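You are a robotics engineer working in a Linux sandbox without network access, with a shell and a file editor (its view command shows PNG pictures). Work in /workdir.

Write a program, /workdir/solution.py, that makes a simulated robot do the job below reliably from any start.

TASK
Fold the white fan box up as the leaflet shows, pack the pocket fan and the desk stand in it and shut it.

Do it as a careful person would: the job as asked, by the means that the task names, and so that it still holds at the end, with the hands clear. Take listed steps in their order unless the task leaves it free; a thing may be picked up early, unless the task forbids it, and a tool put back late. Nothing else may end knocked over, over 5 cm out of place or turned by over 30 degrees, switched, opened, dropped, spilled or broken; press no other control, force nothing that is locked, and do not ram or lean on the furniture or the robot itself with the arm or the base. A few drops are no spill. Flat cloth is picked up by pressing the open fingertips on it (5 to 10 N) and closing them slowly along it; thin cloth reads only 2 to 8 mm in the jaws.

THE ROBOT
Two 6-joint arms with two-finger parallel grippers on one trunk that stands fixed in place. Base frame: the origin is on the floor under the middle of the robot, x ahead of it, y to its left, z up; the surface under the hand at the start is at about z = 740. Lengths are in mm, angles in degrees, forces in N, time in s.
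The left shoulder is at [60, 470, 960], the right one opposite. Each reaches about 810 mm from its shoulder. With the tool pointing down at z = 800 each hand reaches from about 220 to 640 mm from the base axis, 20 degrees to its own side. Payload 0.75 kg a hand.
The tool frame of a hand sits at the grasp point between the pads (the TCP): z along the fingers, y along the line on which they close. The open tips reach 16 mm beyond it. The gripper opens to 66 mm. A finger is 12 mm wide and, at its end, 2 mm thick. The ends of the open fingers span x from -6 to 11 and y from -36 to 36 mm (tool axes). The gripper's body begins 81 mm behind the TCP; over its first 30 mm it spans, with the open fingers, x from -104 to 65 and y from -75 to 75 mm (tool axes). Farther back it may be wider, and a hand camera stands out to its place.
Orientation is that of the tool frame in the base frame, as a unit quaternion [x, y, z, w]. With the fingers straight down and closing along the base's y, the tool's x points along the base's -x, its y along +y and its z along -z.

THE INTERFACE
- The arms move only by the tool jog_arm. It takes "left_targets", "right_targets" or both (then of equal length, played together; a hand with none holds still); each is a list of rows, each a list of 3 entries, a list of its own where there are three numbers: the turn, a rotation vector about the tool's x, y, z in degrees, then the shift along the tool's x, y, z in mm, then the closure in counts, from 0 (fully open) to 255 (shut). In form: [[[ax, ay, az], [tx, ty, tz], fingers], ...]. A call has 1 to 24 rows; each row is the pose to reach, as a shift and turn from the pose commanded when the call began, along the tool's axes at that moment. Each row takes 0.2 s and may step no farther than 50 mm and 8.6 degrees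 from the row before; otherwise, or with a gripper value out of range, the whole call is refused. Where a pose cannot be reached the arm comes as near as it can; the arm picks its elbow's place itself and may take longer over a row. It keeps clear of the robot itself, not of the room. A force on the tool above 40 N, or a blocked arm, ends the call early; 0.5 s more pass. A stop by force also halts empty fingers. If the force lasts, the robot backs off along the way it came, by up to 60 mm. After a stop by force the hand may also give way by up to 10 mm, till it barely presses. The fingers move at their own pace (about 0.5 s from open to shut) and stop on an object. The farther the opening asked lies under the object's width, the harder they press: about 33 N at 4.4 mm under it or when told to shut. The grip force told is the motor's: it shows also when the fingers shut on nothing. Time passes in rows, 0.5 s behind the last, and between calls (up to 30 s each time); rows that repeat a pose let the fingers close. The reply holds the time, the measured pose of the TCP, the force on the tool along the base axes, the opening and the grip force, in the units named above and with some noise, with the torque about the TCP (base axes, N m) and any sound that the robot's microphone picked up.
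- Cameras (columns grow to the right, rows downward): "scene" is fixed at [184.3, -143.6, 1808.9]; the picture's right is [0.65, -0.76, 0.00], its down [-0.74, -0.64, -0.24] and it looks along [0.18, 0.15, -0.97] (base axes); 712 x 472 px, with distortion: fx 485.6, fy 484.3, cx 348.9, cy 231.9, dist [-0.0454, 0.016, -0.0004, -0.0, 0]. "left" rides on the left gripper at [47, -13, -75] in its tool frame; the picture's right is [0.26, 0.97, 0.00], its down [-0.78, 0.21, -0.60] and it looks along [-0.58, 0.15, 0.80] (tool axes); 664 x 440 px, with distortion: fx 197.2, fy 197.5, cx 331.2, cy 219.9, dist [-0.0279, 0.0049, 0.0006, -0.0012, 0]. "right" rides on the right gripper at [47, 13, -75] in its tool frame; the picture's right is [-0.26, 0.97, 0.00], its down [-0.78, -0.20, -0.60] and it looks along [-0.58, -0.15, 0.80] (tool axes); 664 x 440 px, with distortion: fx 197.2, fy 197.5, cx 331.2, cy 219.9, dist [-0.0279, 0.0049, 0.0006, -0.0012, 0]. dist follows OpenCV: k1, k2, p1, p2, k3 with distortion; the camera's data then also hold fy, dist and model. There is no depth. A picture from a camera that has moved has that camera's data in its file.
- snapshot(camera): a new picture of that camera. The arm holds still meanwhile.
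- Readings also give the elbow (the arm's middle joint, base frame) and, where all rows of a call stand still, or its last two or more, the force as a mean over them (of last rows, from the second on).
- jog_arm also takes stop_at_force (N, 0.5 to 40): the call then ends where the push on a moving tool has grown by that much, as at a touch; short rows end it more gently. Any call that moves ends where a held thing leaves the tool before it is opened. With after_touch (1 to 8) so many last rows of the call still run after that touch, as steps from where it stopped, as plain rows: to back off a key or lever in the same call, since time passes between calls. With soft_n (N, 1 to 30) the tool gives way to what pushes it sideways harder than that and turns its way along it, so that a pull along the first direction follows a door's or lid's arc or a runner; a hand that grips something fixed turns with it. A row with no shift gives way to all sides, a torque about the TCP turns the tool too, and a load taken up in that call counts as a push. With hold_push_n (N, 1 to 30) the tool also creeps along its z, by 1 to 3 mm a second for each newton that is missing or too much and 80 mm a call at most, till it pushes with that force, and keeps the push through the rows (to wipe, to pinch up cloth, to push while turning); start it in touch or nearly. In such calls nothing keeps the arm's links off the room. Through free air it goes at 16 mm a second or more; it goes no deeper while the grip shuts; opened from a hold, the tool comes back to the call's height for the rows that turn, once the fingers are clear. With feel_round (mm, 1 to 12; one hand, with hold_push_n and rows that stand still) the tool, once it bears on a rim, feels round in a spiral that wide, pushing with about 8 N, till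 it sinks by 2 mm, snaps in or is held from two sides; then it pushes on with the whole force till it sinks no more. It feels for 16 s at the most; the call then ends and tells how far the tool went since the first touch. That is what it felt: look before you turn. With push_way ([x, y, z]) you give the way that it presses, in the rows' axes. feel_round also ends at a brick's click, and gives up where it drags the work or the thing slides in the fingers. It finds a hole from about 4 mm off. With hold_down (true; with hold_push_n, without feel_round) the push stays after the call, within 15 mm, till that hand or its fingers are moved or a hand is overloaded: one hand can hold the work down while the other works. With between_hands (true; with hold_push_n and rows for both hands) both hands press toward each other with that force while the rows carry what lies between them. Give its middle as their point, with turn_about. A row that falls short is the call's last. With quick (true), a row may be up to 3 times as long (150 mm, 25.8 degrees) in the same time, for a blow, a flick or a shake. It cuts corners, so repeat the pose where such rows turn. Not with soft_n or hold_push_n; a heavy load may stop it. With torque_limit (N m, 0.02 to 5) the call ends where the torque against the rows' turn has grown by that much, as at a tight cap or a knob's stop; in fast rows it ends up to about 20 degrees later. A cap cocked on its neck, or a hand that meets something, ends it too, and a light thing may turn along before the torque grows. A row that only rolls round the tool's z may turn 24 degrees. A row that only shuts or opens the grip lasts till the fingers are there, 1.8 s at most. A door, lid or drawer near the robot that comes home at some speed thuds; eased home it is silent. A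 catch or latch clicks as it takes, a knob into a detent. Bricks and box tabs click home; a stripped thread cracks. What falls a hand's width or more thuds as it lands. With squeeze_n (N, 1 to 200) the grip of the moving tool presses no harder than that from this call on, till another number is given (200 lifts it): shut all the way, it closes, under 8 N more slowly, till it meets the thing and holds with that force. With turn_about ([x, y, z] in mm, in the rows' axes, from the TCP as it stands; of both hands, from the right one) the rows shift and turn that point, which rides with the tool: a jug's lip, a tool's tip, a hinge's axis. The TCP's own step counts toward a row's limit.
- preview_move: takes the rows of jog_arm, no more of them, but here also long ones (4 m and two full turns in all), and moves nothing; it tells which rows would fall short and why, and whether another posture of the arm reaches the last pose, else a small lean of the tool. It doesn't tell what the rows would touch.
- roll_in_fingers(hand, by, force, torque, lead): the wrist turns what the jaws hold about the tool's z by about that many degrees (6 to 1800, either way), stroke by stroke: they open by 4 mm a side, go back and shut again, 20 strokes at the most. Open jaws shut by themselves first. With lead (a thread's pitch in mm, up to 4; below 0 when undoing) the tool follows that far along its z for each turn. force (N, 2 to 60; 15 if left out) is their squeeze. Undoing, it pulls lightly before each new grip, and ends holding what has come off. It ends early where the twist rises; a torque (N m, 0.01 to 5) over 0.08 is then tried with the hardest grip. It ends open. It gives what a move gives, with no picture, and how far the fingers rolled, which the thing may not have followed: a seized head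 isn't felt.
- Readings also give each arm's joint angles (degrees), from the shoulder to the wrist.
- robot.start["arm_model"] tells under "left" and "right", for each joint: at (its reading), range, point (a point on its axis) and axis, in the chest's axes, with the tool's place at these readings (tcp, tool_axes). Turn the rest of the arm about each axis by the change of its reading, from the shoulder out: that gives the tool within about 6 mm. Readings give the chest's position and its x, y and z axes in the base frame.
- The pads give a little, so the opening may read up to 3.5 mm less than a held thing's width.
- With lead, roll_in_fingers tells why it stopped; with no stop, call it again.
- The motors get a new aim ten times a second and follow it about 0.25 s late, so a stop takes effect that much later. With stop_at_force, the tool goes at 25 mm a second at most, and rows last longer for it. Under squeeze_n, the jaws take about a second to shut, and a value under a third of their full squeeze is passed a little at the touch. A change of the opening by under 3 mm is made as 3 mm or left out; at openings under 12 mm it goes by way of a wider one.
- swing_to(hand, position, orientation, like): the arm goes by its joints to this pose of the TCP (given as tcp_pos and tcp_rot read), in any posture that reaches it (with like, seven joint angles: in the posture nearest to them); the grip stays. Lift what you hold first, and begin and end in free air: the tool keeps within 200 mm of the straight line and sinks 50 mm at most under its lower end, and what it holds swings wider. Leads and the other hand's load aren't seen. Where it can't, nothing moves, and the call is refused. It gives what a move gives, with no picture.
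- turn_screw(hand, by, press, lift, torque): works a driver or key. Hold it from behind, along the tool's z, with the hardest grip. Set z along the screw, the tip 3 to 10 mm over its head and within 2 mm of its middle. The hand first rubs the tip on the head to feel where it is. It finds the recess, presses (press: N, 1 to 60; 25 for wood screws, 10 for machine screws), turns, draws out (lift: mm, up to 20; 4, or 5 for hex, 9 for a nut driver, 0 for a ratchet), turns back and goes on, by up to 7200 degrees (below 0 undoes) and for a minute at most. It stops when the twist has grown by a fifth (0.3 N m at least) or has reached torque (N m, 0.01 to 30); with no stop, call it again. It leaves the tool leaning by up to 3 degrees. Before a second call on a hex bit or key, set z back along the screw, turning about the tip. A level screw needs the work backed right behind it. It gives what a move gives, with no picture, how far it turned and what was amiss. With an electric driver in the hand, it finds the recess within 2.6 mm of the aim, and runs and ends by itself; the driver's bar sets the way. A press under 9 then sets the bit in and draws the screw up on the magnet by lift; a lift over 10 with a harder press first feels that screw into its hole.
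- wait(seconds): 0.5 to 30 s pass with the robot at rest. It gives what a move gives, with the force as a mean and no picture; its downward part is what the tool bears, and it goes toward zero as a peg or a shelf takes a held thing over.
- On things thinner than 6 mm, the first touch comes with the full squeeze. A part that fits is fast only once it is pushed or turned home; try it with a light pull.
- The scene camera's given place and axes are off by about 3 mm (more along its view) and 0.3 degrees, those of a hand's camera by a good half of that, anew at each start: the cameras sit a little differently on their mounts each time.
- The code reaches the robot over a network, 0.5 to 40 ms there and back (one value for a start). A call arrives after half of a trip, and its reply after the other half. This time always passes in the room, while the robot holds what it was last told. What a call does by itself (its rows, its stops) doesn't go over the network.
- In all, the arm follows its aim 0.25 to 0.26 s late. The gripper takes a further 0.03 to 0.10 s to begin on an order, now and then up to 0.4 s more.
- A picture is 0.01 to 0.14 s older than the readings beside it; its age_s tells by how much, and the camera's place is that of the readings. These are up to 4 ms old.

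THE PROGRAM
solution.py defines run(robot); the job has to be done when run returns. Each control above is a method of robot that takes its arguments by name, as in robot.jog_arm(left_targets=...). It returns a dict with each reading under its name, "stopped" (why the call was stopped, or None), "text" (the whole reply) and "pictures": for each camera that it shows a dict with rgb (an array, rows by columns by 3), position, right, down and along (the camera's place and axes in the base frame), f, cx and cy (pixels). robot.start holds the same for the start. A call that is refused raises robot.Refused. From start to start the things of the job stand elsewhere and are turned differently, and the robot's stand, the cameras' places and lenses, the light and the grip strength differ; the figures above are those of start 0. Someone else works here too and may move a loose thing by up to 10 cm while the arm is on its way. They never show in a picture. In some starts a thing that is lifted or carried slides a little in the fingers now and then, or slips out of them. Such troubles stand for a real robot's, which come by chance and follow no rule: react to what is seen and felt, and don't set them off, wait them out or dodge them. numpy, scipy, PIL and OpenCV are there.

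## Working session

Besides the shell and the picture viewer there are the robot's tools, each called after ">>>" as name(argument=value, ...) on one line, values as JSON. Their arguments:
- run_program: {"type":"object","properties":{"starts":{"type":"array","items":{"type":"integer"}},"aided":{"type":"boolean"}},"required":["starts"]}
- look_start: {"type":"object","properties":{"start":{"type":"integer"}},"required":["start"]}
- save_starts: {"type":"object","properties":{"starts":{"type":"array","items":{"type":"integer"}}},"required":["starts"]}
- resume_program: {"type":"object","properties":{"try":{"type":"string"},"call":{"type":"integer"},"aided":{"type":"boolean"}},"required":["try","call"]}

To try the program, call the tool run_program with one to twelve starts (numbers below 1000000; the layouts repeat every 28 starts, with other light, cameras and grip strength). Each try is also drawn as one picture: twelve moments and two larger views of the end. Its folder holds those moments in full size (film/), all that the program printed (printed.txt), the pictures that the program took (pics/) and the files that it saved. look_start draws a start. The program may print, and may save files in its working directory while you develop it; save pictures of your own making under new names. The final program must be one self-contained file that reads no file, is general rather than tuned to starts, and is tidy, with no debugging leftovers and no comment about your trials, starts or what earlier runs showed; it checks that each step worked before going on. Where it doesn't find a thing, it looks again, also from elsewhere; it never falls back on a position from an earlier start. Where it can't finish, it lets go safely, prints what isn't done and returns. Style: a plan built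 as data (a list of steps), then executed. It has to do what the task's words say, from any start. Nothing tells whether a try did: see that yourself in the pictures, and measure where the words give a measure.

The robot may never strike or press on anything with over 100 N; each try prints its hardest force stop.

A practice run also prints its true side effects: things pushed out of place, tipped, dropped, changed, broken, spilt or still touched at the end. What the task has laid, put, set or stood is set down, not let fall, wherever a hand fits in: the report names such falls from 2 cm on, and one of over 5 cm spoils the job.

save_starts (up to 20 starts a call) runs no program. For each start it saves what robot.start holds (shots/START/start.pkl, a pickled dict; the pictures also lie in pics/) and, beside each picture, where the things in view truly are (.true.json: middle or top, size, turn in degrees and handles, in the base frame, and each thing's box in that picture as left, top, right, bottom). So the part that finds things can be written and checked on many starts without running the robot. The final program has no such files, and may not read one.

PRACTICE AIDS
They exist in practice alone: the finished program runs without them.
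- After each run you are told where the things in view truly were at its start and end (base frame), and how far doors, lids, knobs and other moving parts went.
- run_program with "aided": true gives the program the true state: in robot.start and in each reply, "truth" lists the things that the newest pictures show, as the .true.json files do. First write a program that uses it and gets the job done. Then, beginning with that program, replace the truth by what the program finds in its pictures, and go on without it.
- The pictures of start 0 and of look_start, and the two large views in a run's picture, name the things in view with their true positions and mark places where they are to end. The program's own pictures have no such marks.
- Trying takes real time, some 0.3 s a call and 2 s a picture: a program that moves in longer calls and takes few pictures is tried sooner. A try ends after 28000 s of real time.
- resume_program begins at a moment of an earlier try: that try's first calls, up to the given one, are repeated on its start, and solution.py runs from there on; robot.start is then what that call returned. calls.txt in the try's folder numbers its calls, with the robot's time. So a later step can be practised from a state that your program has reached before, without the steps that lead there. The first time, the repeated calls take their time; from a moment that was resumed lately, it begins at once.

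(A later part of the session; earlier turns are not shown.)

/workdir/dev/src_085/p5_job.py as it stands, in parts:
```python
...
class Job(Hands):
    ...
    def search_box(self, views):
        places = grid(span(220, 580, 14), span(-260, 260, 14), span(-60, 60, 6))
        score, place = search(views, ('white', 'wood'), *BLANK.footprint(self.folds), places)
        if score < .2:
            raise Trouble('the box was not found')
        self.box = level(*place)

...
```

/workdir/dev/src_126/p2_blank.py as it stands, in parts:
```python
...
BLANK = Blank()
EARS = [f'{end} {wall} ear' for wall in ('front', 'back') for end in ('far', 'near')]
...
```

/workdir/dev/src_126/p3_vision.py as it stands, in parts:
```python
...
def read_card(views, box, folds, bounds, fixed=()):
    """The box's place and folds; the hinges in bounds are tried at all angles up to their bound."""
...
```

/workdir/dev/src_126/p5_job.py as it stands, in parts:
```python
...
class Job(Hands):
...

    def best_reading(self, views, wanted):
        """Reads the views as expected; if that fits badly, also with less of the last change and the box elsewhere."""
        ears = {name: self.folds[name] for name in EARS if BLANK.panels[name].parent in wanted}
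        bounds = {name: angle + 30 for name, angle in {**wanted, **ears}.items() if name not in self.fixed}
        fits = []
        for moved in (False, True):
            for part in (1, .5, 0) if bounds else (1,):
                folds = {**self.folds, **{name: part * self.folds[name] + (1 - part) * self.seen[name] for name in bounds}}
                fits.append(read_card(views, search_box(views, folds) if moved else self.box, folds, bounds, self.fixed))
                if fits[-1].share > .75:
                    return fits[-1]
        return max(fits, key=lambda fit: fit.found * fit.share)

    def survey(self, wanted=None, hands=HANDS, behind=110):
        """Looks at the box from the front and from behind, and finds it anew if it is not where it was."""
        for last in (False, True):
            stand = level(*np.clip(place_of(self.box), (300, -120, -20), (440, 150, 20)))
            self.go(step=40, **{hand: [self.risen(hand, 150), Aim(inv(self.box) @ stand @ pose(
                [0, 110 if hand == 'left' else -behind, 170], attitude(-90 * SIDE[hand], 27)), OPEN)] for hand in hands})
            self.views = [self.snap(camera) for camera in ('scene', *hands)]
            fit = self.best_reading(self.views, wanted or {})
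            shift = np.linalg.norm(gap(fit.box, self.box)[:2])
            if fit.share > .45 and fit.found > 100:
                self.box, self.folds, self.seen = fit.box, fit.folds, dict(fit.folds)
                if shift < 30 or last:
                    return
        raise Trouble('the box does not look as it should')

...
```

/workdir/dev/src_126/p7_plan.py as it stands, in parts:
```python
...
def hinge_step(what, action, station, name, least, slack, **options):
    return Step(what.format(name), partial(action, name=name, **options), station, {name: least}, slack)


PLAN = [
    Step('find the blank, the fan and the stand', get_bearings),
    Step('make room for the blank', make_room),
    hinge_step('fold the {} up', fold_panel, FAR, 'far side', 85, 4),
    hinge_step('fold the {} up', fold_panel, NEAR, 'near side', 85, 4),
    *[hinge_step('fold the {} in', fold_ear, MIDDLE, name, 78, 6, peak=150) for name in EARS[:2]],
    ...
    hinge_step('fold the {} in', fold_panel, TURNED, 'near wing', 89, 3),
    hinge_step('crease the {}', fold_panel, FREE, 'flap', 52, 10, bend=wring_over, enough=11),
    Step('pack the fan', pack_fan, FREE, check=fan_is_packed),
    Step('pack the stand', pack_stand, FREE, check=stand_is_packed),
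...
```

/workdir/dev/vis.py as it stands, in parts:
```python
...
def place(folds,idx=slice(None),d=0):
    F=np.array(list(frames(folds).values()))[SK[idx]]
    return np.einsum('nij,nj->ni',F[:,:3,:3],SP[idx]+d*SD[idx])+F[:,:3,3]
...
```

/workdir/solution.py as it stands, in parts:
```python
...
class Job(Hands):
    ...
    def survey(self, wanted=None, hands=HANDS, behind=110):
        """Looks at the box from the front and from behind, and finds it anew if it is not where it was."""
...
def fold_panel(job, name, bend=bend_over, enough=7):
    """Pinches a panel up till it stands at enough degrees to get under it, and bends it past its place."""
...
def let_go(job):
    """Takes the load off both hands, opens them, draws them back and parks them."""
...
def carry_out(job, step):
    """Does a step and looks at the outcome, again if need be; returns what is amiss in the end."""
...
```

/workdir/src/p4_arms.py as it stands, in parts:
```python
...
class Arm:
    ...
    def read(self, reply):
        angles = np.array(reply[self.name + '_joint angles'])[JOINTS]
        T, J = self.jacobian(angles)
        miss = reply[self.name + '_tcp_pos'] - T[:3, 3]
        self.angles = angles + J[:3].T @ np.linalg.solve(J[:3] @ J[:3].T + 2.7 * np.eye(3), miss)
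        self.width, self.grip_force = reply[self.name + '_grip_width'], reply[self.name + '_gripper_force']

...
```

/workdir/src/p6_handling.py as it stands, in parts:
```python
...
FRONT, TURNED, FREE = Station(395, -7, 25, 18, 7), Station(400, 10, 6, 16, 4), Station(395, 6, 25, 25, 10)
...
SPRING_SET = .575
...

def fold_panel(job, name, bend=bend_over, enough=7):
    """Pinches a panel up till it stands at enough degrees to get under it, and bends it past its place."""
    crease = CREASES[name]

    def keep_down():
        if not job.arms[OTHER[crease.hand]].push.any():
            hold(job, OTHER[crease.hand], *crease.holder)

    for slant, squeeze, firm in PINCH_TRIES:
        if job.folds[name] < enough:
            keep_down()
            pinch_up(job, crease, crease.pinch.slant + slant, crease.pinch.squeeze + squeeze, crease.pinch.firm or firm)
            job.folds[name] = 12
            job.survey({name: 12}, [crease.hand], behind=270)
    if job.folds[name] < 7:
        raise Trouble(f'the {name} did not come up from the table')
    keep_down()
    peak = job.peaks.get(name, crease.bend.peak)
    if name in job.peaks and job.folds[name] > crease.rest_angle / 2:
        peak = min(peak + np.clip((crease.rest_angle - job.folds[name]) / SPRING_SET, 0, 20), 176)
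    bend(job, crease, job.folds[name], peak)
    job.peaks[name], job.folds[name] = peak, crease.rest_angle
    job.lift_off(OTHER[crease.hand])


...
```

```bash
cd /workdir && python3 - <<'EOF'
s=open('src/p5_job.py').read()
a=s.index("    def best_reading");b=s.index("    def survey")
new='''    def best_reading(self, views, wanted):
        """Reads the views as expected and with less of the last change; if all fits badly, also with the box elsewhere."""
        ears = {name: self.folds[name] for name in EARS if BLANK.panels[name].parent in wanted}
        bounds = {name: angle + 30 for name, angle in {**wanted, **ears}.items() if name not in self.fixed}

        def reading(part, moved):
            folds = {**self.folds, **{name: part * self.folds[name] + (1 - part) * self.seen[name] for name in bounds}}
            fit = read_card(views, search_box(views, folds) if moved else self.box, folds, bounds, self.fixed)
            return (fit.share + .02 * (part == 1)) * min(fit.found, 150), fit

        fits = []
        for moved in (False, True):
            fits.append(max((reading(part, moved) for part in ((1, .5, 0) if bounds else (1,))), key=itemgetter(0))[1])
            if fits[-1].share > .75:
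                return fits[-1]
        return max(fits, key=lambda fit: fit.found * fit.share)

'''
open('src/p5_job.py','w').write(s[:a]+new+s[b:])
EOF
ulimit -v 2500000; export OMP_NUM_THREADS=1; python3 dev/f309.py | head -3
for d in runs/126*; do echo $d $(grep swing_to $d/calls.txt | awk '{printf "%s@%d ",$1,$2}'); done
dev/go "resume='123_start223 123_start221 119_start200',first=16"
```

```text
before [400.6  31.5  10.1] 472 565 0.84 {'back': -2, 'lid': 2, 'flap': -1, 'far wing': 96, 'near wing': 95}
pinched [402.1  28.3  10. ] 522 588 0.89 {'back': -3, 'lid': 4, 'flap': 14, 'far wing': 96, 'near wing': 96}
after [400.8  30.1  10. ] 731 846 0.86 {'back': -2, 'lid': 3, 'flap': 16, 'far wing': 96, 'near wing': 96}
runs/126_start300 1@1 2@3 650@1005 651@1007
runs/126_start301 1@1 2@3 687@1039 688@1041
runs/126_start302 1@1 2@3 659@1033 660@1035
runs/126_start303 1@1 2@3 657@1003 658@1005
runs/126_start304 1@1 2@4 680@1038 681@1040
runs/126_start305 1@1 2@3 566@869 567@869 696@1049 697@1051
runs/126_start306 1@1 2@4 678@1015 679@1016
runs/126_start307 1@2 2@3 673@1013 674@1014
runs/126_start308 1@1 2@3 484@751 485@752 654@1017 655@1019
runs/126_start309 1@2 2@3 651@980 652@982 816@1239 817@1242 821@1245 822@1246
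123_start223 521
123_start221 539
119_start200 476
```

>>> resume_program(try="123_start223", call=521, aided=true)

```text
start 223: the program ran to its end; ended at 1057 s after 166 calls; force stops 0; side effects: none; picture: runs/129_start223/film.png
truly, at the start (base frame, mm): white fan box middle [391.0, -27.0, 741.0], turned -161.0 degrees; pocket fan middle [373.0, 242.0, 751.0], turned 13.0 degrees; white fan box inside top [391.0, -28.0, 743.0], turned -161.0 degrees; desk stand middle [337.0, -467.0, 748.0], turned 166.0 degrees; white fan box lid middle [449.0, -193.0, 741.0], turned to -0.0 degrees (shut 90.0, open 0.0); white fan box right lid wing middle [316.0, -243.0, 741.0], turned to 0.0 degrees (shut 90.0, open 0.0); white fan box back wall middle [421.0, -112.0, 741.0], turned to -0.0 degrees (shut 90.0, open 0.0); white fan box right back ear middle [276.0, -162.0, 741.0], turned to 0.0 degrees (shut 90.0, open 0.0); white fan box inner wall middle [341.0, 115.0, 741.0], turned to -0.0 degrees (shut 90.0, open 0.0); white fan box wall top middle [351.0, 87.0, 741.0], turned to -0.0 degrees (shut 90.0, open 0.0); white fan box front wall middle [361.0, 59.0, 741.0], turned to -0.0 degrees (shut 90.0, open 0.0); white fan box lid flap middle [475.0, -270.0, 741.0], turned to -0.0 degrees (shut 90.0, open 0.0); white fan box right side middle [246.0, -77.0, 741.0], turned to 0.0 degrees (shut 90.0, open 0.0); white fan box right front ear middle [217.0, 8.0, 741.0], turned to -0.0 degrees (shut 90.0, open 0.0); white fan box left front ear middle [505.0, 109.0, 741.0], turned to -0.0 degrees (shut 90.0, open 0.0); white fan box left lid wing middle [583.0, -149.0, 741.0], turned to 0.0 degrees (shut 90.0, open 0.0)
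truly, at the end (base frame, mm): white fan box middle [395.0, 29.0, 741.0], turned -170.0 degrees; white fan box wall top middle [384.0, 89.0, 795.0], turned to 90.3 degrees (shut 90.0, open 0.0); white fan box front wall middle [384.0, 93.0, 768.0], turned to 89.5 degrees (shut 90.0, open 0.0); white fan box inner wall middle [385.0, 86.0, 768.0], turned to 89.0 degrees (shut 90.0, open 0.0); white fan box right back ear middle [309.0, -47.0, 768.0], turned to 89.5 degrees (shut 90.0, open 0.0); white fan box back wall middle [406.0, -35.0, 768.0], turned to 87.8 degrees (shut 90.0, open 0.0); white fan box lid middle [396.0, 22.0, 791.0], turned to 95.4 degrees (shut 90.0, open 0.0); white fan box right side middle [270.0, 8.0, 768.0], turned to 89.8 degrees (shut 90.0, open 0.0); white fan box right lid wing middle [277.0, 4.0, 772.0], turned to 96.3 degrees (shut 90.0, open 0.0)
truly, parts that move: white fan box lid turns from 90 (shut) to 0 (open) degrees: -0 at the start, -0.1 to 95.4 on the way, 95.4 at the end; white fan box right lid wing turns from 90 (shut) to 0 (open) degrees: 0 at the start, 0 to 168.4 on the way, 96.3 at the end; white fan box back wall turns from 90 (shut) to 0 (open) degrees: -0 at the start, -0.1 to 90.6 on the way, 87.8 at the end; white fan box right back ear turns from 90 (shut) to 0 (open) degrees: 0 at the start, -25.4 to 159.7 on the way, 89.5 at the end; white fan box inner wall turns from 90 (shut) to 0 (open) degrees: -0 at the start, -0 to 133.5 on the way, 89 at the end; white fan box wall top turns from 90 (shut) to 0 (open) degrees: -0 at the start, -0 to 94 on the way, 90.3 at the end; white fan box front wall turns from 90 (shut) to 0 (open) degrees: -0 at the start, -0.1 to 90.6 on the way, 89.5 at the end; white fan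 box lid flap turns from 90 (shut) to 0 (open) degrees: -0 at the start, -0 to 116.7 on the way, 84.3 at the end
```

>>> resume_program(try="119_start200", call=476, aided=true)

```text
start 200: the program ran to its end; ended at 987 s after 171 calls; force stops 0; side effects: none; picture: runs/130_start200/film.png
truly, at the start (base frame, mm): white fan box middle [406.0, 70.0, 741.0], turned 172.0 degrees; pocket fan middle [342.0, 328.0, 751.0], turned 158.0 degrees; white fan box inside top [406.0, 68.0, 743.0], turned 172.0 degrees; desk stand middle [384.0, -337.0, 748.0], turned 35.0 degrees; white fan box lid middle [383.0, -105.0, 741.0], turned to -0.0 degrees (shut 90.0, open 0.0); white fan box lid flap middle [373.0, -185.0, 741.0], turned to -0.0 degrees (shut 90.0, open 0.0); white fan box right lid wing middle [243.0, -89.0, 741.0], turned to 0.0 degrees (shut 90.0, open 0.0); white fan box back wall middle [395.0, -20.0, 741.0], turned to -0.0 degrees (shut 90.0, open 0.0); white fan box right back ear middle [243.0, 1.0, 741.0], turned to 0.0 degrees (shut 90.0, open 0.0); white fan box left lid wing middle [523.0, -126.0, 741.0], turned to 0.0 degrees (shut 90.0, open 0.0); white fan box right front ear middle [267.0, 179.0, 741.0], turned to -0.0 degrees (shut 90.0, open 0.0); white fan box right side middle [255.0, 90.0, 741.0], turned to 0.0 degrees (shut 90.0, open 0.0); white fan box front wall middle [418.0, 160.0, 741.0], turned to -0.0 degrees (shut 90.0, open 0.0); white fan box wall top middle [422.0, 189.0, 741.0], turned to -0.0 degrees (shut 90.0, open 0.0); white fan box inner wall middle [426.0, 219.0, 741.0], turned to -0.0 degrees (shut 90.0, open 0.0); white fan box left back ear middle [546.0, -39.0, 741.0], turned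 to 0.0 degrees (shut 90.0, open 0.0)
truly, at the end (base frame, mm): white fan box middle [402.0, 33.0, 741.0], turned -169.0 degrees; white fan box wall top middle [390.0, 93.0, 795.0], turned to 90.2 degrees (shut 90.0, open 0.0); white fan box front wall middle [390.0, 96.0, 768.0], turned to 89.5 degrees (shut 90.0, open 0.0); white fan box inner wall middle [391.0, 89.0, 769.0], turned to 89.1 degrees (shut 90.0, open 0.0); white fan box right back ear middle [317.0, -45.0, 768.0], turned to 89.5 degrees (shut 90.0, open 0.0); white fan box lid middle [403.0, 26.0, 791.0], turned to 95.4 degrees (shut 90.0, open 0.0); white fan box back wall middle [414.0, -31.0, 768.0], turned to 87.8 degrees (shut 90.0, open 0.0); white fan box right side middle [277.0, 9.0, 768.0], turned to 89.8 degrees (shut 90.0, open 0.0)
truly, parts that move: white fan box lid turns from 90 (shut) to 0 (open) degrees: -0 at the start, -0.1 to 95.4 on the way, 95.4 at the end; white fan box lid flap turns from 90 (shut) to 0 (open) degrees: -0 at the start, -0 to 116.2 on the way, 84.3 at the end; white fan box right lid wing turns from 90 (shut) to 0 (open) degrees: 0 at the start, 0 to 170.9 on the way, 96.4 at the end; white fan box back wall turns from 90 (shut) to 0 (open) degrees: -0 at the start, -0.1 to 90.6 on the way, 87.8 at the end; white fan box right back ear turns from 90 (shut) to 0 (open) degrees: 0 at the start, -22.5 to 158.5 on the way, 89.5 at the end; white fan box left lid wing turns from 90 (shut) to 0 (open) degrees: 0 at the start, 0 to 172 on the way, 98.2 at the end; white fan box right front ear turns from 90 (shut) to 0 (open) degrees: -0 at the start, -22.5 to 149.7 on the way, 89.6 at the end; white fan box right side turns from 90 (shut) to 0 (open) degrees: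 0 at the start, 0 to 144.3 on the way, 89.8 at the end
```

```bash
cd /workdir; dev/s 129; dev/s 130; for r in 129 130; do awk '/== 16/{f=1} /== 17/{f=0} f && /survey |wring_over:(197|202|206)/' runs/${r}_*/out.txt | cut -c1-150; done; sed -n 470,490p runs/126_start308/calls.txt | tr '\n' ';'; echo; sed -n 552,575p runs/126_start305/calls.txt | tr '\n' ';'
```

```text
## 129_start223 DONE 16@521 17@566 18@590 19@615 20@636
## 130_start200 DONE 16@476 17@522 18@546 19@571 20@592
541 survey  402.1,25.4,9.5 d -0.7,-2.7,0.1 n452 s0.92 err 7.1,-6.6,-0.5 flap*=17/16 Nfe=85/90
546 . wring_over:197 r:4.6,-256.0,28.8 e2.0,-0.7,3.6 w3 p0,0,0 F9,1,-5 | 395,32,741,10 lid=4 back=2 flap=35
547 . wring_over:202 r:4.3,-247.3,31.0 e1.0,-2.5,-0.1 w3 p0,0,-3 F-0,-1,-4 | 395,32,741,10 back=-0 flap=61
550 . wring_over:206 r:2.6,-253.9,24.6 e-0.1,1.3,-0.7 w30 p0,0,0 F2,0,2 | 395,32,741,10 lid=1 flap=34
554 . wring_over:197 r:3.8,-246.2,18.2 e1.1,2.3,0.9 w2 p0,0,0 F-2,2,2 | 395,32,741,10 lid=2 flap=45
557 . wring_over:202 r:3.0,-226.8,17.0 e-0.0,-2.0,-2.4 w2 p0,0,-3 F-6,-5,3 | 395,32,742,9 flap=116
560 . wring_over:206 r:3.3,-243.1,19.6 e0.0,-0.4,-1.3 w30 p0,0,0 F1,0,-2 | 393,29,742,10 lid=0
566 survey  400.6,24.2,9.5 d -1.9,-3.2,0.0 n560 s0.74 err 7.6,-4.8,-0.5 flap*=52/66 Nfe=85/90
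497 survey  400.5,32.6,9.2 d 1.8,0.4,-0.1 n554 s0.91 err -2.5,-2.4,-0.8 lid=3/-0 flap*=14/17 Ffe=86/90 Nfe=83/90
502 . wring_over:197 r:4.6,-255.0,30.3 e1.9,1.6,3.4 w3 p0,0,0 F7,1,-4 | 403,35,741,10 lid=4 flap=35 back=2
503 . wring_over:202 r:3.9,-246.5,32.4 e0.6,-0.9,-0.7 w3 p0,0,-3 F1,-0,-3 | 403,35,741,10 flap=61 back=0
506 . wring_over:206 r:2.2,-254.8,26.8 e-0.5,1.8,-0.1 w30 p0,0,0 F2,1,1 | 403,35,741,9 lid=0 flap=33
510 . wring_over:197 r:2.3,-245.1,17.6 e-0.4,3.4,0.3 w2 p0,0,0 F-5,1,3 | 403,35,741,9 lid=2 flap=45
513 . wring_over:202 r:1.1,-224.3,17.3 e-1.9,0.5,-2.1 w2 p0,0,-3 F-7,-5,3 | 403,38,742,9 flap=116
516 . wring_over:206 r:2.8,-241.6,20.6 e-0.5,1.1,-0.2 w30 p0,0,0 F6,2,-3 | 401,32,742,10 lid=0 flap=65
522 survey  398.2,29.6,9.9 d -0.6,-2.9,0.5 n786 s0.87 err -2.8,-2.4,-0.1 back=-7/-0 lid=10/0 flap*=58/65 Ffe=86/90 Nfe=82/90
470 728.7 s jog_arm;471 728.8 s snapshot;472 730.0 s jog_arm;473 730.9 s jog_arm;474 731.6 s jog_arm;475 732.4 s jog_arm;476 733.7 s jog_arm;477 735.0 s jog_arm;478 736.2 s jog_arm;479 742.3 s jog_arm;480 743.3 s jog_arm;481 745.4 s jog_arm;482 747.4 s jog_arm;483 749.5 s jog_arm;484 751.4 s swing_to;485 752.9 s swing_to;486 756.3 s jog_arm;487 756.4 s snapshot;488 756.4 s snapshot;489 756.5 s snapshot;490 758.5 s jog_arm;
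552 849.7 s snapshot;553 850.9 s jog_arm;554 850.9 s snapshot;555 852.0 s jog_arm;556 852.0 s snapshot;557 852.9 s jog_arm;558 853.6 s jog_arm;559 854.7 s jog_arm;560 858.0 s jog_arm;561 861.2 s jog_arm;562 863.7 s jog_arm;563 865.5 s jog_arm;564 866.8 s jog_arm;565 868.1 s jog_arm;566 869.2 s swing_to;567 869.9 s swing_to;568 873.3 s jog_arm;569 873.3 s snapshot;570 873.3 s snapshot;571 873.4 s snapshot;572 874.4 s jog_arm;573 874.4 s preview_move;574 877.5 s jog_arm;575 877.5 s snapshot;
```

```bash
cd /workdir && sed -n '/^# -* packing/,/^def raise_back/p' src/p6_handling.py | head -130; ls runs/126_start305/pics | grep png | tr '\n' ' ' | grep -o "5[6-9][0-9]_[a-z]*\|6[0-3][0-9]_[a-z]*" | tr '\n' ' '
```

```text
# ---------------------------------------------------------------- packing

# The hand, where it grips along the thing and how high, the width there, and how far the folding
# needs the table on that hand's side.
Packing = namedtuple('Packing', 'hand grip_at height width room')
PACKING = {'fan': Packing('left', 12, 6, 30, 220), 'stand': Packing('right', 0, 6, 46, 290)}
# How far before and above its grip a hand stops to look at the thing.
APPROACH = (45, 110), (15, 62), (0, 28)
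FLAP_V = 52


def take(job, name, least_lean=15):
    """Grips a thing where it lies; returns the hand's pose in the thing's frame."""
    (hand, grip_at, height, width, _), arm = PACKING[name], job.arms[PACKING[name].hand]

    def grasp_at(facing, lean):
        return pose([grip_at, 0, height], attitude(facing - job.places[name][2], lean))

    def near(back, up, facing, lean):
        return pose([*(-back * unit(facing)), up]) @ level(*job.places[name]) @ grasp_at(facing, lean)

    def still_there(back, up):
        job.go(np.eye(4), **{hand: [Aim(near(back, up, *way), OPEN)]})
        return job.still_lies(name, hand, close=up < 50)

    for _ in range(5):
        facings = [wrap(job.places[name][2] + 20, 90) - 20] if name == 'fan' else [50, 75, 20, 100, 125, 150]
        ways = [(facing, lean) for lean in span(least_lean, 50, 5) for facing in facings]
        job.go(**{hand: [job.risen(hand, 110)]})
        stops = (*APPROACH, (0, 0), (0, 110))
        way = next((way for way in ways if job.can_pass(hand, [near(*at, *way) for at in stops])), ways[0])
        if all(still_there(*at) for at in APPROACH):
            break
    else:
        raise Trouble(f'the {name} does not stay in one place')
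    grasp, frame = grasp_at(*way), level(*job.places[name])
    job.go(frame, step=15, **{hand: [pose([0, 0, 26]) @ grasp]})
    job.settle(hand)
    job.go(frame, step=10, **{hand: [grasp]})
    job.grip(hand, 0, squeeze=25, rest=7)
    if abs(arm.width - width + 1.5) > 5:
        raise Trouble(f'the {name} is not between the fingers')
    return grasp


def set_down(job, name, goal):
    """Lowers a held thing till it stands, lets it go and lifts the hand; goal is the hand's pose."""
    hand, width = PACKING[name].hand, PACKING[name].width
    job.go(step=8, **{hand: [pose([0, 0, 1]) @ goal, pushing(0, 0, -4)]})
    if job.arms[hand].width < width - 8:
        raise Slipped(f'the {name} has slipped out')
    job.go(rest=3, squeeze=200, **{hand: [Aim(None, width + 9, (0, 0, 0))]})
    job.go(step=15, **{hand: [pose([0, 0, 80]) @ goal]})


def make_room(job):
    """Moves the fan and the stand outward if they lie where the blank is to be folded."""
    for name, (hand, *_, room) in PACKING.items():
        if (SIDE[hand] * outline_of(name, job.places[name])[:, 1]).min() < room + (hand == 'left') * place_for(job, FAR)[1]:
            grasp = take(job, name)
            x, _, yaw = job.places[name]
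            place = np.array([np.clip(x, 330, 480), SIDE[hand] * 390, yaw])
            goal = inv(job.box) @ level(*place) @ grasp
            job.go(step=15, **{hand: [job.risen(hand, grasp[2, 3] + 12), pose([0, 0, 12]) @ goal]})
            set_down(job, name, goal)
            job.places[name] = place


def put_in(job, name, grasp, place):
    hand, goal = PACKING[name].hand, level(*place, CARD) @ grasp
    job.go(np.eye(4), step=45, **{OTHER[hand]: [PARKED[OTHER[hand]]]})
    job.go(step=15, **{hand: [job.risen(hand, 85)]})
    job.go(step=20, **{hand: [pose([0, 0, 75]) @ goal]})
    job.glance(hand)
    set_down(job, name, goal)
    job.places[name] = place_of(job.box @ level(*place, 0))


def beside_handle(fan):
    """The middle (u, v) of the room between the fan's handle and the flap's way, and that room's width."""
    u = 45 * np.sign(unit(fan[2])[0])
    edge = fan[1] + (u - fan[0]) * np.tan(np.radians(fan[2])) + 15 / abs(unit(fan[2])[0])
    return (u, (edge + FLAP_V) / 2), FLAP_V - edge


def pack_fan(job):
    """Lays the fan in the box aslant, with its handle toward the back, so that the stand fits beside it."""
    grasp = take(job, 'fan')
    put_in(job, 'fan', grasp, (-14, -19, -13) if grasp[0, 0] < 0 else (14, -19, 193))


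def fan_is_packed(job):
    if not job.shows_inside('fan'):
        return False
    u, v, _ = outline_of('fan', job.packed['fan']).T
    return np.abs(u).max() < 112 and v.min() > -63 and v.max() < FLAP_V and beside_handle(job.packed['fan'])[1] > 54


def pack_stand(job, facing=80):
    spot = beside_handle(job.packed['fan'])[0]
    lean = job.lean_for('right', 15, lambda lean: [pose([*spot, z], attitude(facing, lean)) for z in (8, 90)])
    grasp = take(job, 'stand', lean)
    put_in(job, 'stand', grasp, (*spot, facing + 180 - place_of(grasp)[2]))


def stand_is_packed(job):
    return job.shows_inside('stand') and job.packed['stand'][1] < FLAP_V - 17


# ---------------------------------------------------------------- shutting

def on_lid(back, lid, r, depth):
    """(v, z) of the point r along the lid from its crease and depth toward its inside, and that inward way."""
    inward = unit(90 - back - lid)
    return (-64.1, HALF) + 52.9 * unit(180 - back) + r * unit(180 - back - lid) + depth * inward, inward


def hold_rim(job):
    hold(job, 'left', -10, RIM_V + 3, lean=50, force=20, width=30, height=RIM_Z - 1)
    job.go(left=[pushing(0, -2, -20)])


def raise_back(job, peak=65):
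561_scene 562_right 564_right 586_scene 587_left 588_right 592_left 594_left 596_left 609_scene 610_left 611_right 615_left 619_left 621_left 623_left 633_left 638_scene 639_left 
```

```bash
cd /workdir && python3 - <<'EOF'
import cv2,numpy as np
R='runs/126_start305/pics/'
names=['592_left','594_left','596_left','610_left','615_left','619_left']
ims=[]
for n in names:
    im=cv2.resize(cv2.imread(R+n+'.png'),None,fx=.65,fy=.65)
    cv2.putText(im,n,(5,20),0,.7,(0,255,255),2); ims.append(im)
cv2.imwrite('/tmp/m.png',np.vstack([np.hstack(ims[i:i+3]) for i in (0,3)]))
EOF
cat > dev/exp42.py <<'EOF'
def exp(m,job,P):
    """A creased flap is creased once more, as after a reading that is too low."""
    job.folds['flap']=48
    m.fold_panel(job,'flap',m.wring_over,11);job.survey({'flap':52},behind=270)
    for k,step in list(enumerate(m.PLAN))[17:]:
        P.say(f'== {k} {step.what}');amiss=m.carry_out(job,step)
        if amiss:P.say('!! FAILED',amiss);break
    else:P.say('== DONE')
    m.let_go(job)
EOF
printf "import sys; sys.path.insert(0,'/workdir/dev')\nimport harness,exp42\ndef run(robot): harness.main(robot,resume='129_start223',first=17,exp=exp42.exp)\n" > solution.py
```

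```text
(no output)
```

View /tmp/m.png

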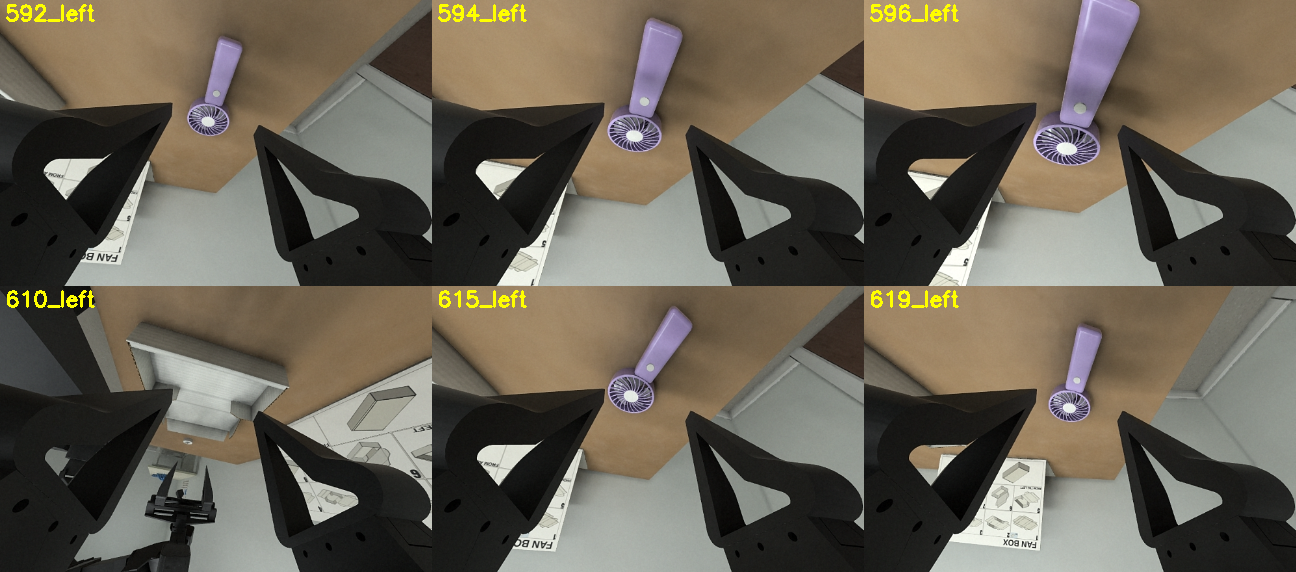

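>>> resume_program(try="129_start223", call=566, aided=true)

```text
start 223: the program ran to its end; ended at 1097 s after 150 calls; force stops 0; side effects: none; picture: runs/131_start223/film.png
truly, at the start (base frame, mm): white fan box middle [391.0, -27.0, 741.0], turned -161.0 degrees; pocket fan middle [373.0, 242.0, 751.0], turned 13.0 degrees; white fan box inside top [391.0, -28.0, 743.0], turned -161.0 degrees; desk stand middle [337.0, -467.0, 748.0], turned 166.0 degrees; white fan box lid middle [449.0, -193.0, 741.0], turned to -0.0 degrees (shut 90.0, open 0.0); white fan box right lid wing middle [316.0, -243.0, 741.0], turned to 0.0 degrees (shut 90.0, open 0.0); white fan box back wall middle [421.0, -112.0, 741.0], turned to -0.0 degrees (shut 90.0, open 0.0); white fan box right back ear middle [276.0, -162.0, 741.0], turned to 0.0 degrees (shut 90.0, open 0.0); white fan box inner wall middle [341.0, 115.0, 741.0], turned to -0.0 degrees (shut 90.0, open 0.0); white fan box wall top middle [351.0, 87.0, 741.0], turned to -0.0 degrees (shut 90.0, open 0.0); white fan box front wall middle [361.0, 59.0, 741.0], turned to -0.0 degrees (shut 90.0, open 0.0); white fan box lid flap middle [475.0, -270.0, 741.0], turned to -0.0 degrees (shut 90.0, open 0.0); white fan box right side middle [246.0, -77.0, 741.0], turned to 0.0 degrees (shut 90.0, open 0.0); white fan box right front ear middle [217.0, 8.0, 741.0], turned to -0.0 degrees (shut 90.0, open 0.0); white fan box left front ear middle [505.0, 109.0, 741.0], turned to -0.0 degrees (shut 90.0, open 0.0); white fan box left lid wing middle [583.0, -149.0, 741.0], turned to 0.0 degrees (shut 90.0, open 0.0)
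truly, at the end (base frame, mm): white fan box middle [392.0, 34.0, 741.0], turned -170.0 degrees; white fan box wall top middle [381.0, 94.0, 795.0], turned to 90.4 degrees (shut 90.0, open 0.0); white fan box front wall middle [380.0, 97.0, 768.0], turned to 89.5 degrees (shut 90.0, open 0.0); white fan box lid flap middle [383.0, 85.0, 785.0], turned to 91.8 degrees (shut 90.0, open 0.0); white fan box right back ear middle [307.0, -43.0, 768.0], turned to 89.4 degrees (shut 90.0, open 0.0); white fan box lid middle [393.0, 26.0, 801.0], turned to 86.5 degrees (shut 90.0, open 0.0); white fan box back wall middle [403.0, -30.0, 768.0], turned to 87.2 degrees (shut 90.0, open 0.0); white fan box right lid wing middle [274.0, 10.0, 782.0], turned to 96.7 degrees (shut 90.0, open 0.0); white fan box right side middle [267.0, 12.0, 768.0], turned to 89.7 degrees (shut 90.0, open 0.0)
truly, parts that move: white fan box lid turns from 90 (shut) to 0 (open) degrees: -0 at the start, -0 to 94.4 on the way, 86.5 at the end; white fan box right lid wing turns from 90 (shut) to 0 (open) degrees: 0 at the start, 0 to 97.7 on the way, 96.7 at the end; white fan box back wall turns from 90 (shut) to 0 (open) degrees: -0 at the start, -0.1 to 90.5 on the way, 87.2 at the end; white fan box right back ear turns from 90 (shut) to 0 (open) degrees: 0 at the start, 0 to 91.4 on the way, 89.4 at the end; white fan box inner wall turns from 90 (shut) to 0 (open) degrees: -0 at the start, -0 to 88.9 on the way, 88.9 at the end; white fan box wall top turns from 90 (shut) to 0 (open) degrees: -0 at the start, -0 to 90.6 on the way, 90.4 at the end; white fan box front wall turns from 90 (shut) to 0 (open) degrees: -0 at the start, -0 to 90.5 on the way, 89.5 at the end; white fan box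 lid flap turns from 90 (shut) to 0 (open) degrees: -0 at the start, -0 to 139.1 on the way, 91.8 at the end
```

```bash
cd /workdir && dev/s 131; awk '/== 20/{f=1} f' runs/131_start223/out.txt | grep -E "survey|watch|shut_lid|==" | cut -c1-170; grep -m1 "survey " runs/131_start223/out.txt | cut -c1-200; grep -n "peaks" src/*.py
```

```text
## 131_start223 DONE 17@587 18@621 19@644 20@665
665 == 20 shut the lid
682 watch left 398.4,31.6,9.6 d -0.3,1.1,-0.2 n117 s0.70 err 7.4,-0.4,-0.4 back*=90/90 lid*=59/58 flap*=80/79 Nfe=85/90 Nw=94/97
702 watch left 399.1,32.4,9.9 d 0.9,0.6,0.3 n223 s0.83 err 7.1,-1.6,-0.1 back*=90/90 lid*=86/86 flap*=65/94 Nfe=85/90 Nw=94/97
703 . shut_lid:669 r:-10.5,-3.9,55.4 e-0.5,0.1,-1.9 w50 p0,0,-8 F-5,-3,11 | 392,34,741,10 lid=93 flap=87
704 . shut_lid:670 r:-10.6,-3.6,54.9 e-0.6,0.3,-2.3 w50 p0,0,-16 F-6,-3,20 | 392,34,741,10 flap=86 Fbe=90
705 . shut_lid:671 | 392,34,741,10 lid=94 back=89 Nbe=90
706 . shut_lid:672 r:-9.1,-4.1,148.5 e0.9,-0.1,-1.5 w50 p0,0,0 F0,-0,-5 | 392,34,741,10 lid=86 back=87 flap=92
707 . shut_lid:675 | 392,34,741,10
708 . survey:87 l:1.6,108.5,170.6 e1.6,-1.5,0.6 w66 p0,0,0 F-5,6,-0 r:2.1,-271.0,172.0 e2.1,-1.0,2.0 w63 p0,0,0 F9,2,-2 | 392,34,741,10
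711 survey  398.8,33.3,9.7 d -0.1,1.0,-0.2 n349 s0.85 err 6.8,-0.7,-0.3 back*=86/87 lid*=88/86 flap=85/92 Nfe=85/90 Nw=94/97
711 == DONE
587 survey  397.7,28.3,9.7 d -1.7,-0.2,0.2 n690 s0.83 err 7.7,-4.7,-0.3 lid=3/0 flap*=78/79 Nfe=85/90
src/p5_job.py:16:        self.folds, self.fixed, self.peaks = dict.fromkeys(BLANK.hinges, 0.), {'rim'}, {}
src/p6_handling.py:227:    peak = job.peaks.get(name, crease.bend.peak)
src/p6_handling.py:228:    if name in job.peaks and job.folds[name] > crease.rest_angle / 2:
src/p6_handling.py:231:    job.peaks[name], job.folds[name] = peak, crease.rest_angle
```

```bash
cd /workdir && python3 - <<'EOF'
def sub(path, old, new):
    s=open(path).read()
    assert s.count(old)==1,(path,old,s.count(old))
    open(path,'w').write(s.replace(old,new))
sub('src/p6_handling.py','''def fold_panel(job, name, bend=bend_over, enough=7):
    """Pinches a panel up till it stands at enough degrees to get under it, and bends it past its place."""
''','''def fold_panel(job, name, bend=bend_over, enough=7, harder=20):
    """Pinches a panel up till it stands at enough degrees to get under it, and bends it past its place.

    A panel that has sprung back too far is bent farther the next time, by harder degrees at most.
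    """
''')
sub('src/p6_handling.py',"/ SPRING_SET, 0, 20), 176)","/ SPRING_SET, 0, harder), 176)")
sub('src/p7_plan.py',"""    hinge_step('crease the {}', fold_panel, FREE, 'flap', 52, 10, bend=wring_over, enough=11),
""","""    # The flap has to keep some spring: it holds the lid shut by bearing on the front wall.
    hinge_step('crease the {}', fold_panel, FREE, 'flap', 48, 6, bend=wring_over, enough=11, harder=0),
""")
sub('dev/exp42.py',"m.fold_panel(job,'flap',m.wring_over,11)","m.PLAN[16].action(job)")
EOF
sed -i "s/job.folds\['flap'\]=48/job.folds['flap']=45/" dev/exp42.py
```

```text
(no output)
```

>>> resume_program(try="129_start223", call=566, aided=true)

```text
start 223: the program ran to its end; ended at 1092 s after 141 calls; force stops 0; side effects: none; picture: runs/132_start223/film.png
truly, at the start (base frame, mm): white fan box middle [391.0, -27.0, 741.0], turned -161.0 degrees; pocket fan middle [373.0, 242.0, 751.0], turned 13.0 degrees; white fan box inside top [391.0, -28.0, 743.0], turned -161.0 degrees; desk stand middle [337.0, -467.0, 748.0], turned 166.0 degrees; white fan box lid middle [449.0, -193.0, 741.0], turned to -0.0 degrees (shut 90.0, open 0.0); white fan box right lid wing middle [316.0, -243.0, 741.0], turned to 0.0 degrees (shut 90.0, open 0.0); white fan box back wall middle [421.0, -112.0, 741.0], turned to -0.0 degrees (shut 90.0, open 0.0); white fan box right back ear middle [276.0, -162.0, 741.0], turned to 0.0 degrees (shut 90.0, open 0.0); white fan box inner wall middle [341.0, 115.0, 741.0], turned to -0.0 degrees (shut 90.0, open 0.0); white fan box wall top middle [351.0, 87.0, 741.0], turned to -0.0 degrees (shut 90.0, open 0.0); white fan box front wall middle [361.0, 59.0, 741.0], turned to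 -0.0 degrees (shut 90.0, open 0.0); white fan box lid flap middle [475.0, -270.0, 741.0], turned to -0.0 degrees (shut 90.0, open 0.0); white fan box right side middle [246.0, -77.0, 741.0], turned to 0.0 degrees (shut 90.0, open 0.0); white fan box right front ear middle [217.0, 8.0, 741.0], turned to -0.0 degrees (shut 90.0, open 0.0); white fan box left front ear middle [505.0, 109.0, 741.0], turned to -0.0 degrees (shut 90.0, open 0.0); white fan box left lid wing middle [583.0, -149.0, 741.0], turned to 0.0 degrees (shut 90.0, open 0.0)
truly, at the end (base frame, mm): white fan box middle [393.0, 34.0, 741.0], turned -170.0 degrees; white fan box wall top middle [382.0, 94.0, 795.0], turned to 90.3 degrees (shut 90.0, open 0.0); white fan box front wall middle [381.0, 97.0, 768.0], turned to 89.5 degrees (shut 90.0, open 0.0); white fan box inner wall middle [383.0, 90.0, 768.0], turned to 88.9 degrees (shut 90.0, open 0.0); white fan box right back ear middle [308.0, -44.0, 768.0], turned to 89.5 degrees (shut 90.0, open 0.0); white fan box lid middle [394.0, 27.0, 791.0], turned to 95.4 degrees (shut 90.0, open 0.0); white fan box back wall middle [405.0, -30.0, 768.0], turned to 87.8 degrees (shut 90.0, open 0.0); white fan box right side middle [269.0, 11.0, 768.0], turned to 89.8 degrees (shut 90.0, open 0.0); white fan box right lid wing middle [276.0, 7.0, 772.0], turned to 96.4 degrees (shut 90.0, open 0.0)
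truly, parts that move: white fan box lid turns from 90 (shut) to 0 (open) degrees: -0 at the start, -0.1 to 95.4 on the way, 95.4 at the end; white fan box right lid wing turns from 90 (shut) to 0 (open) degrees: 0 at the start, 0 to 98.1 on the way, 96.4 at the end; white fan box back wall turns from 90 (shut) to 0 (open) degrees: -0 at the start, -0.1 to 90.5 on the way, 87.8 at the end; white fan box right back ear turns from 90 (shut) to 0 (open) degrees: 0 at the start, 0 to 91.4 on the way, 89.5 at the end; white fan box inner wall turns from 90 (shut) to 0 (open) degrees: -0 at the start, -0 to 88.9 on the way, 88.9 at the end; white fan box wall top turns from 90 (shut) to 0 (open) degrees: -0 at the start, -0 to 90.5 on the way, 90.3 at the end; white fan box front wall turns from 90 (shut) to 0 (open) degrees: -0 at the start, -0 to 90.5 on the way, 89.5 at the end; white fan box lid flap turns from 90 (shut) to 0 (open) degrees: -0 at the start, -0 to 118.8 on the way, 84.3 at the end
```

```bash
cd /workdir && cat src/p*.py > solution.py && python3 -m py_compile solution.py && cp solution.py dev/solution_133.py && awk 'length>130' solution.py; wc -l solution.py; head -30 solution.py
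```

```text
1737 solution.py
"""Folds the white fan box from its flat blank, packs the fan and the stand in it and shuts it.

The card springs back to a little over half of the angle it was bent to, so each panel is bent well
past its place. The box frame has its origin under the middle of the base, u toward the far side
wall, v toward the front wall and z up. Lengths are in mm, angles in degrees, forces in N.
"""
import re
from collections import namedtuple
from contextlib import suppress
from functools import partial
from operator import itemgetter

import cv2
import numpy as np
from scipy.ndimage import map_coordinates
from scipy.optimize import least_squares
from scipy.spatial import cKDTree
from scipy.spatial.transform import Rotation

TABLE = 740.
HANDS = ('left', 'right')
OTHER = {'left': 'right', 'right': 'left'}
SIDE = {'left': 1, 'right': -1}


class Trouble(Exception):
    """A step cannot go on as it was planned."""


# ---------------------------------------------------------------- geometry
```

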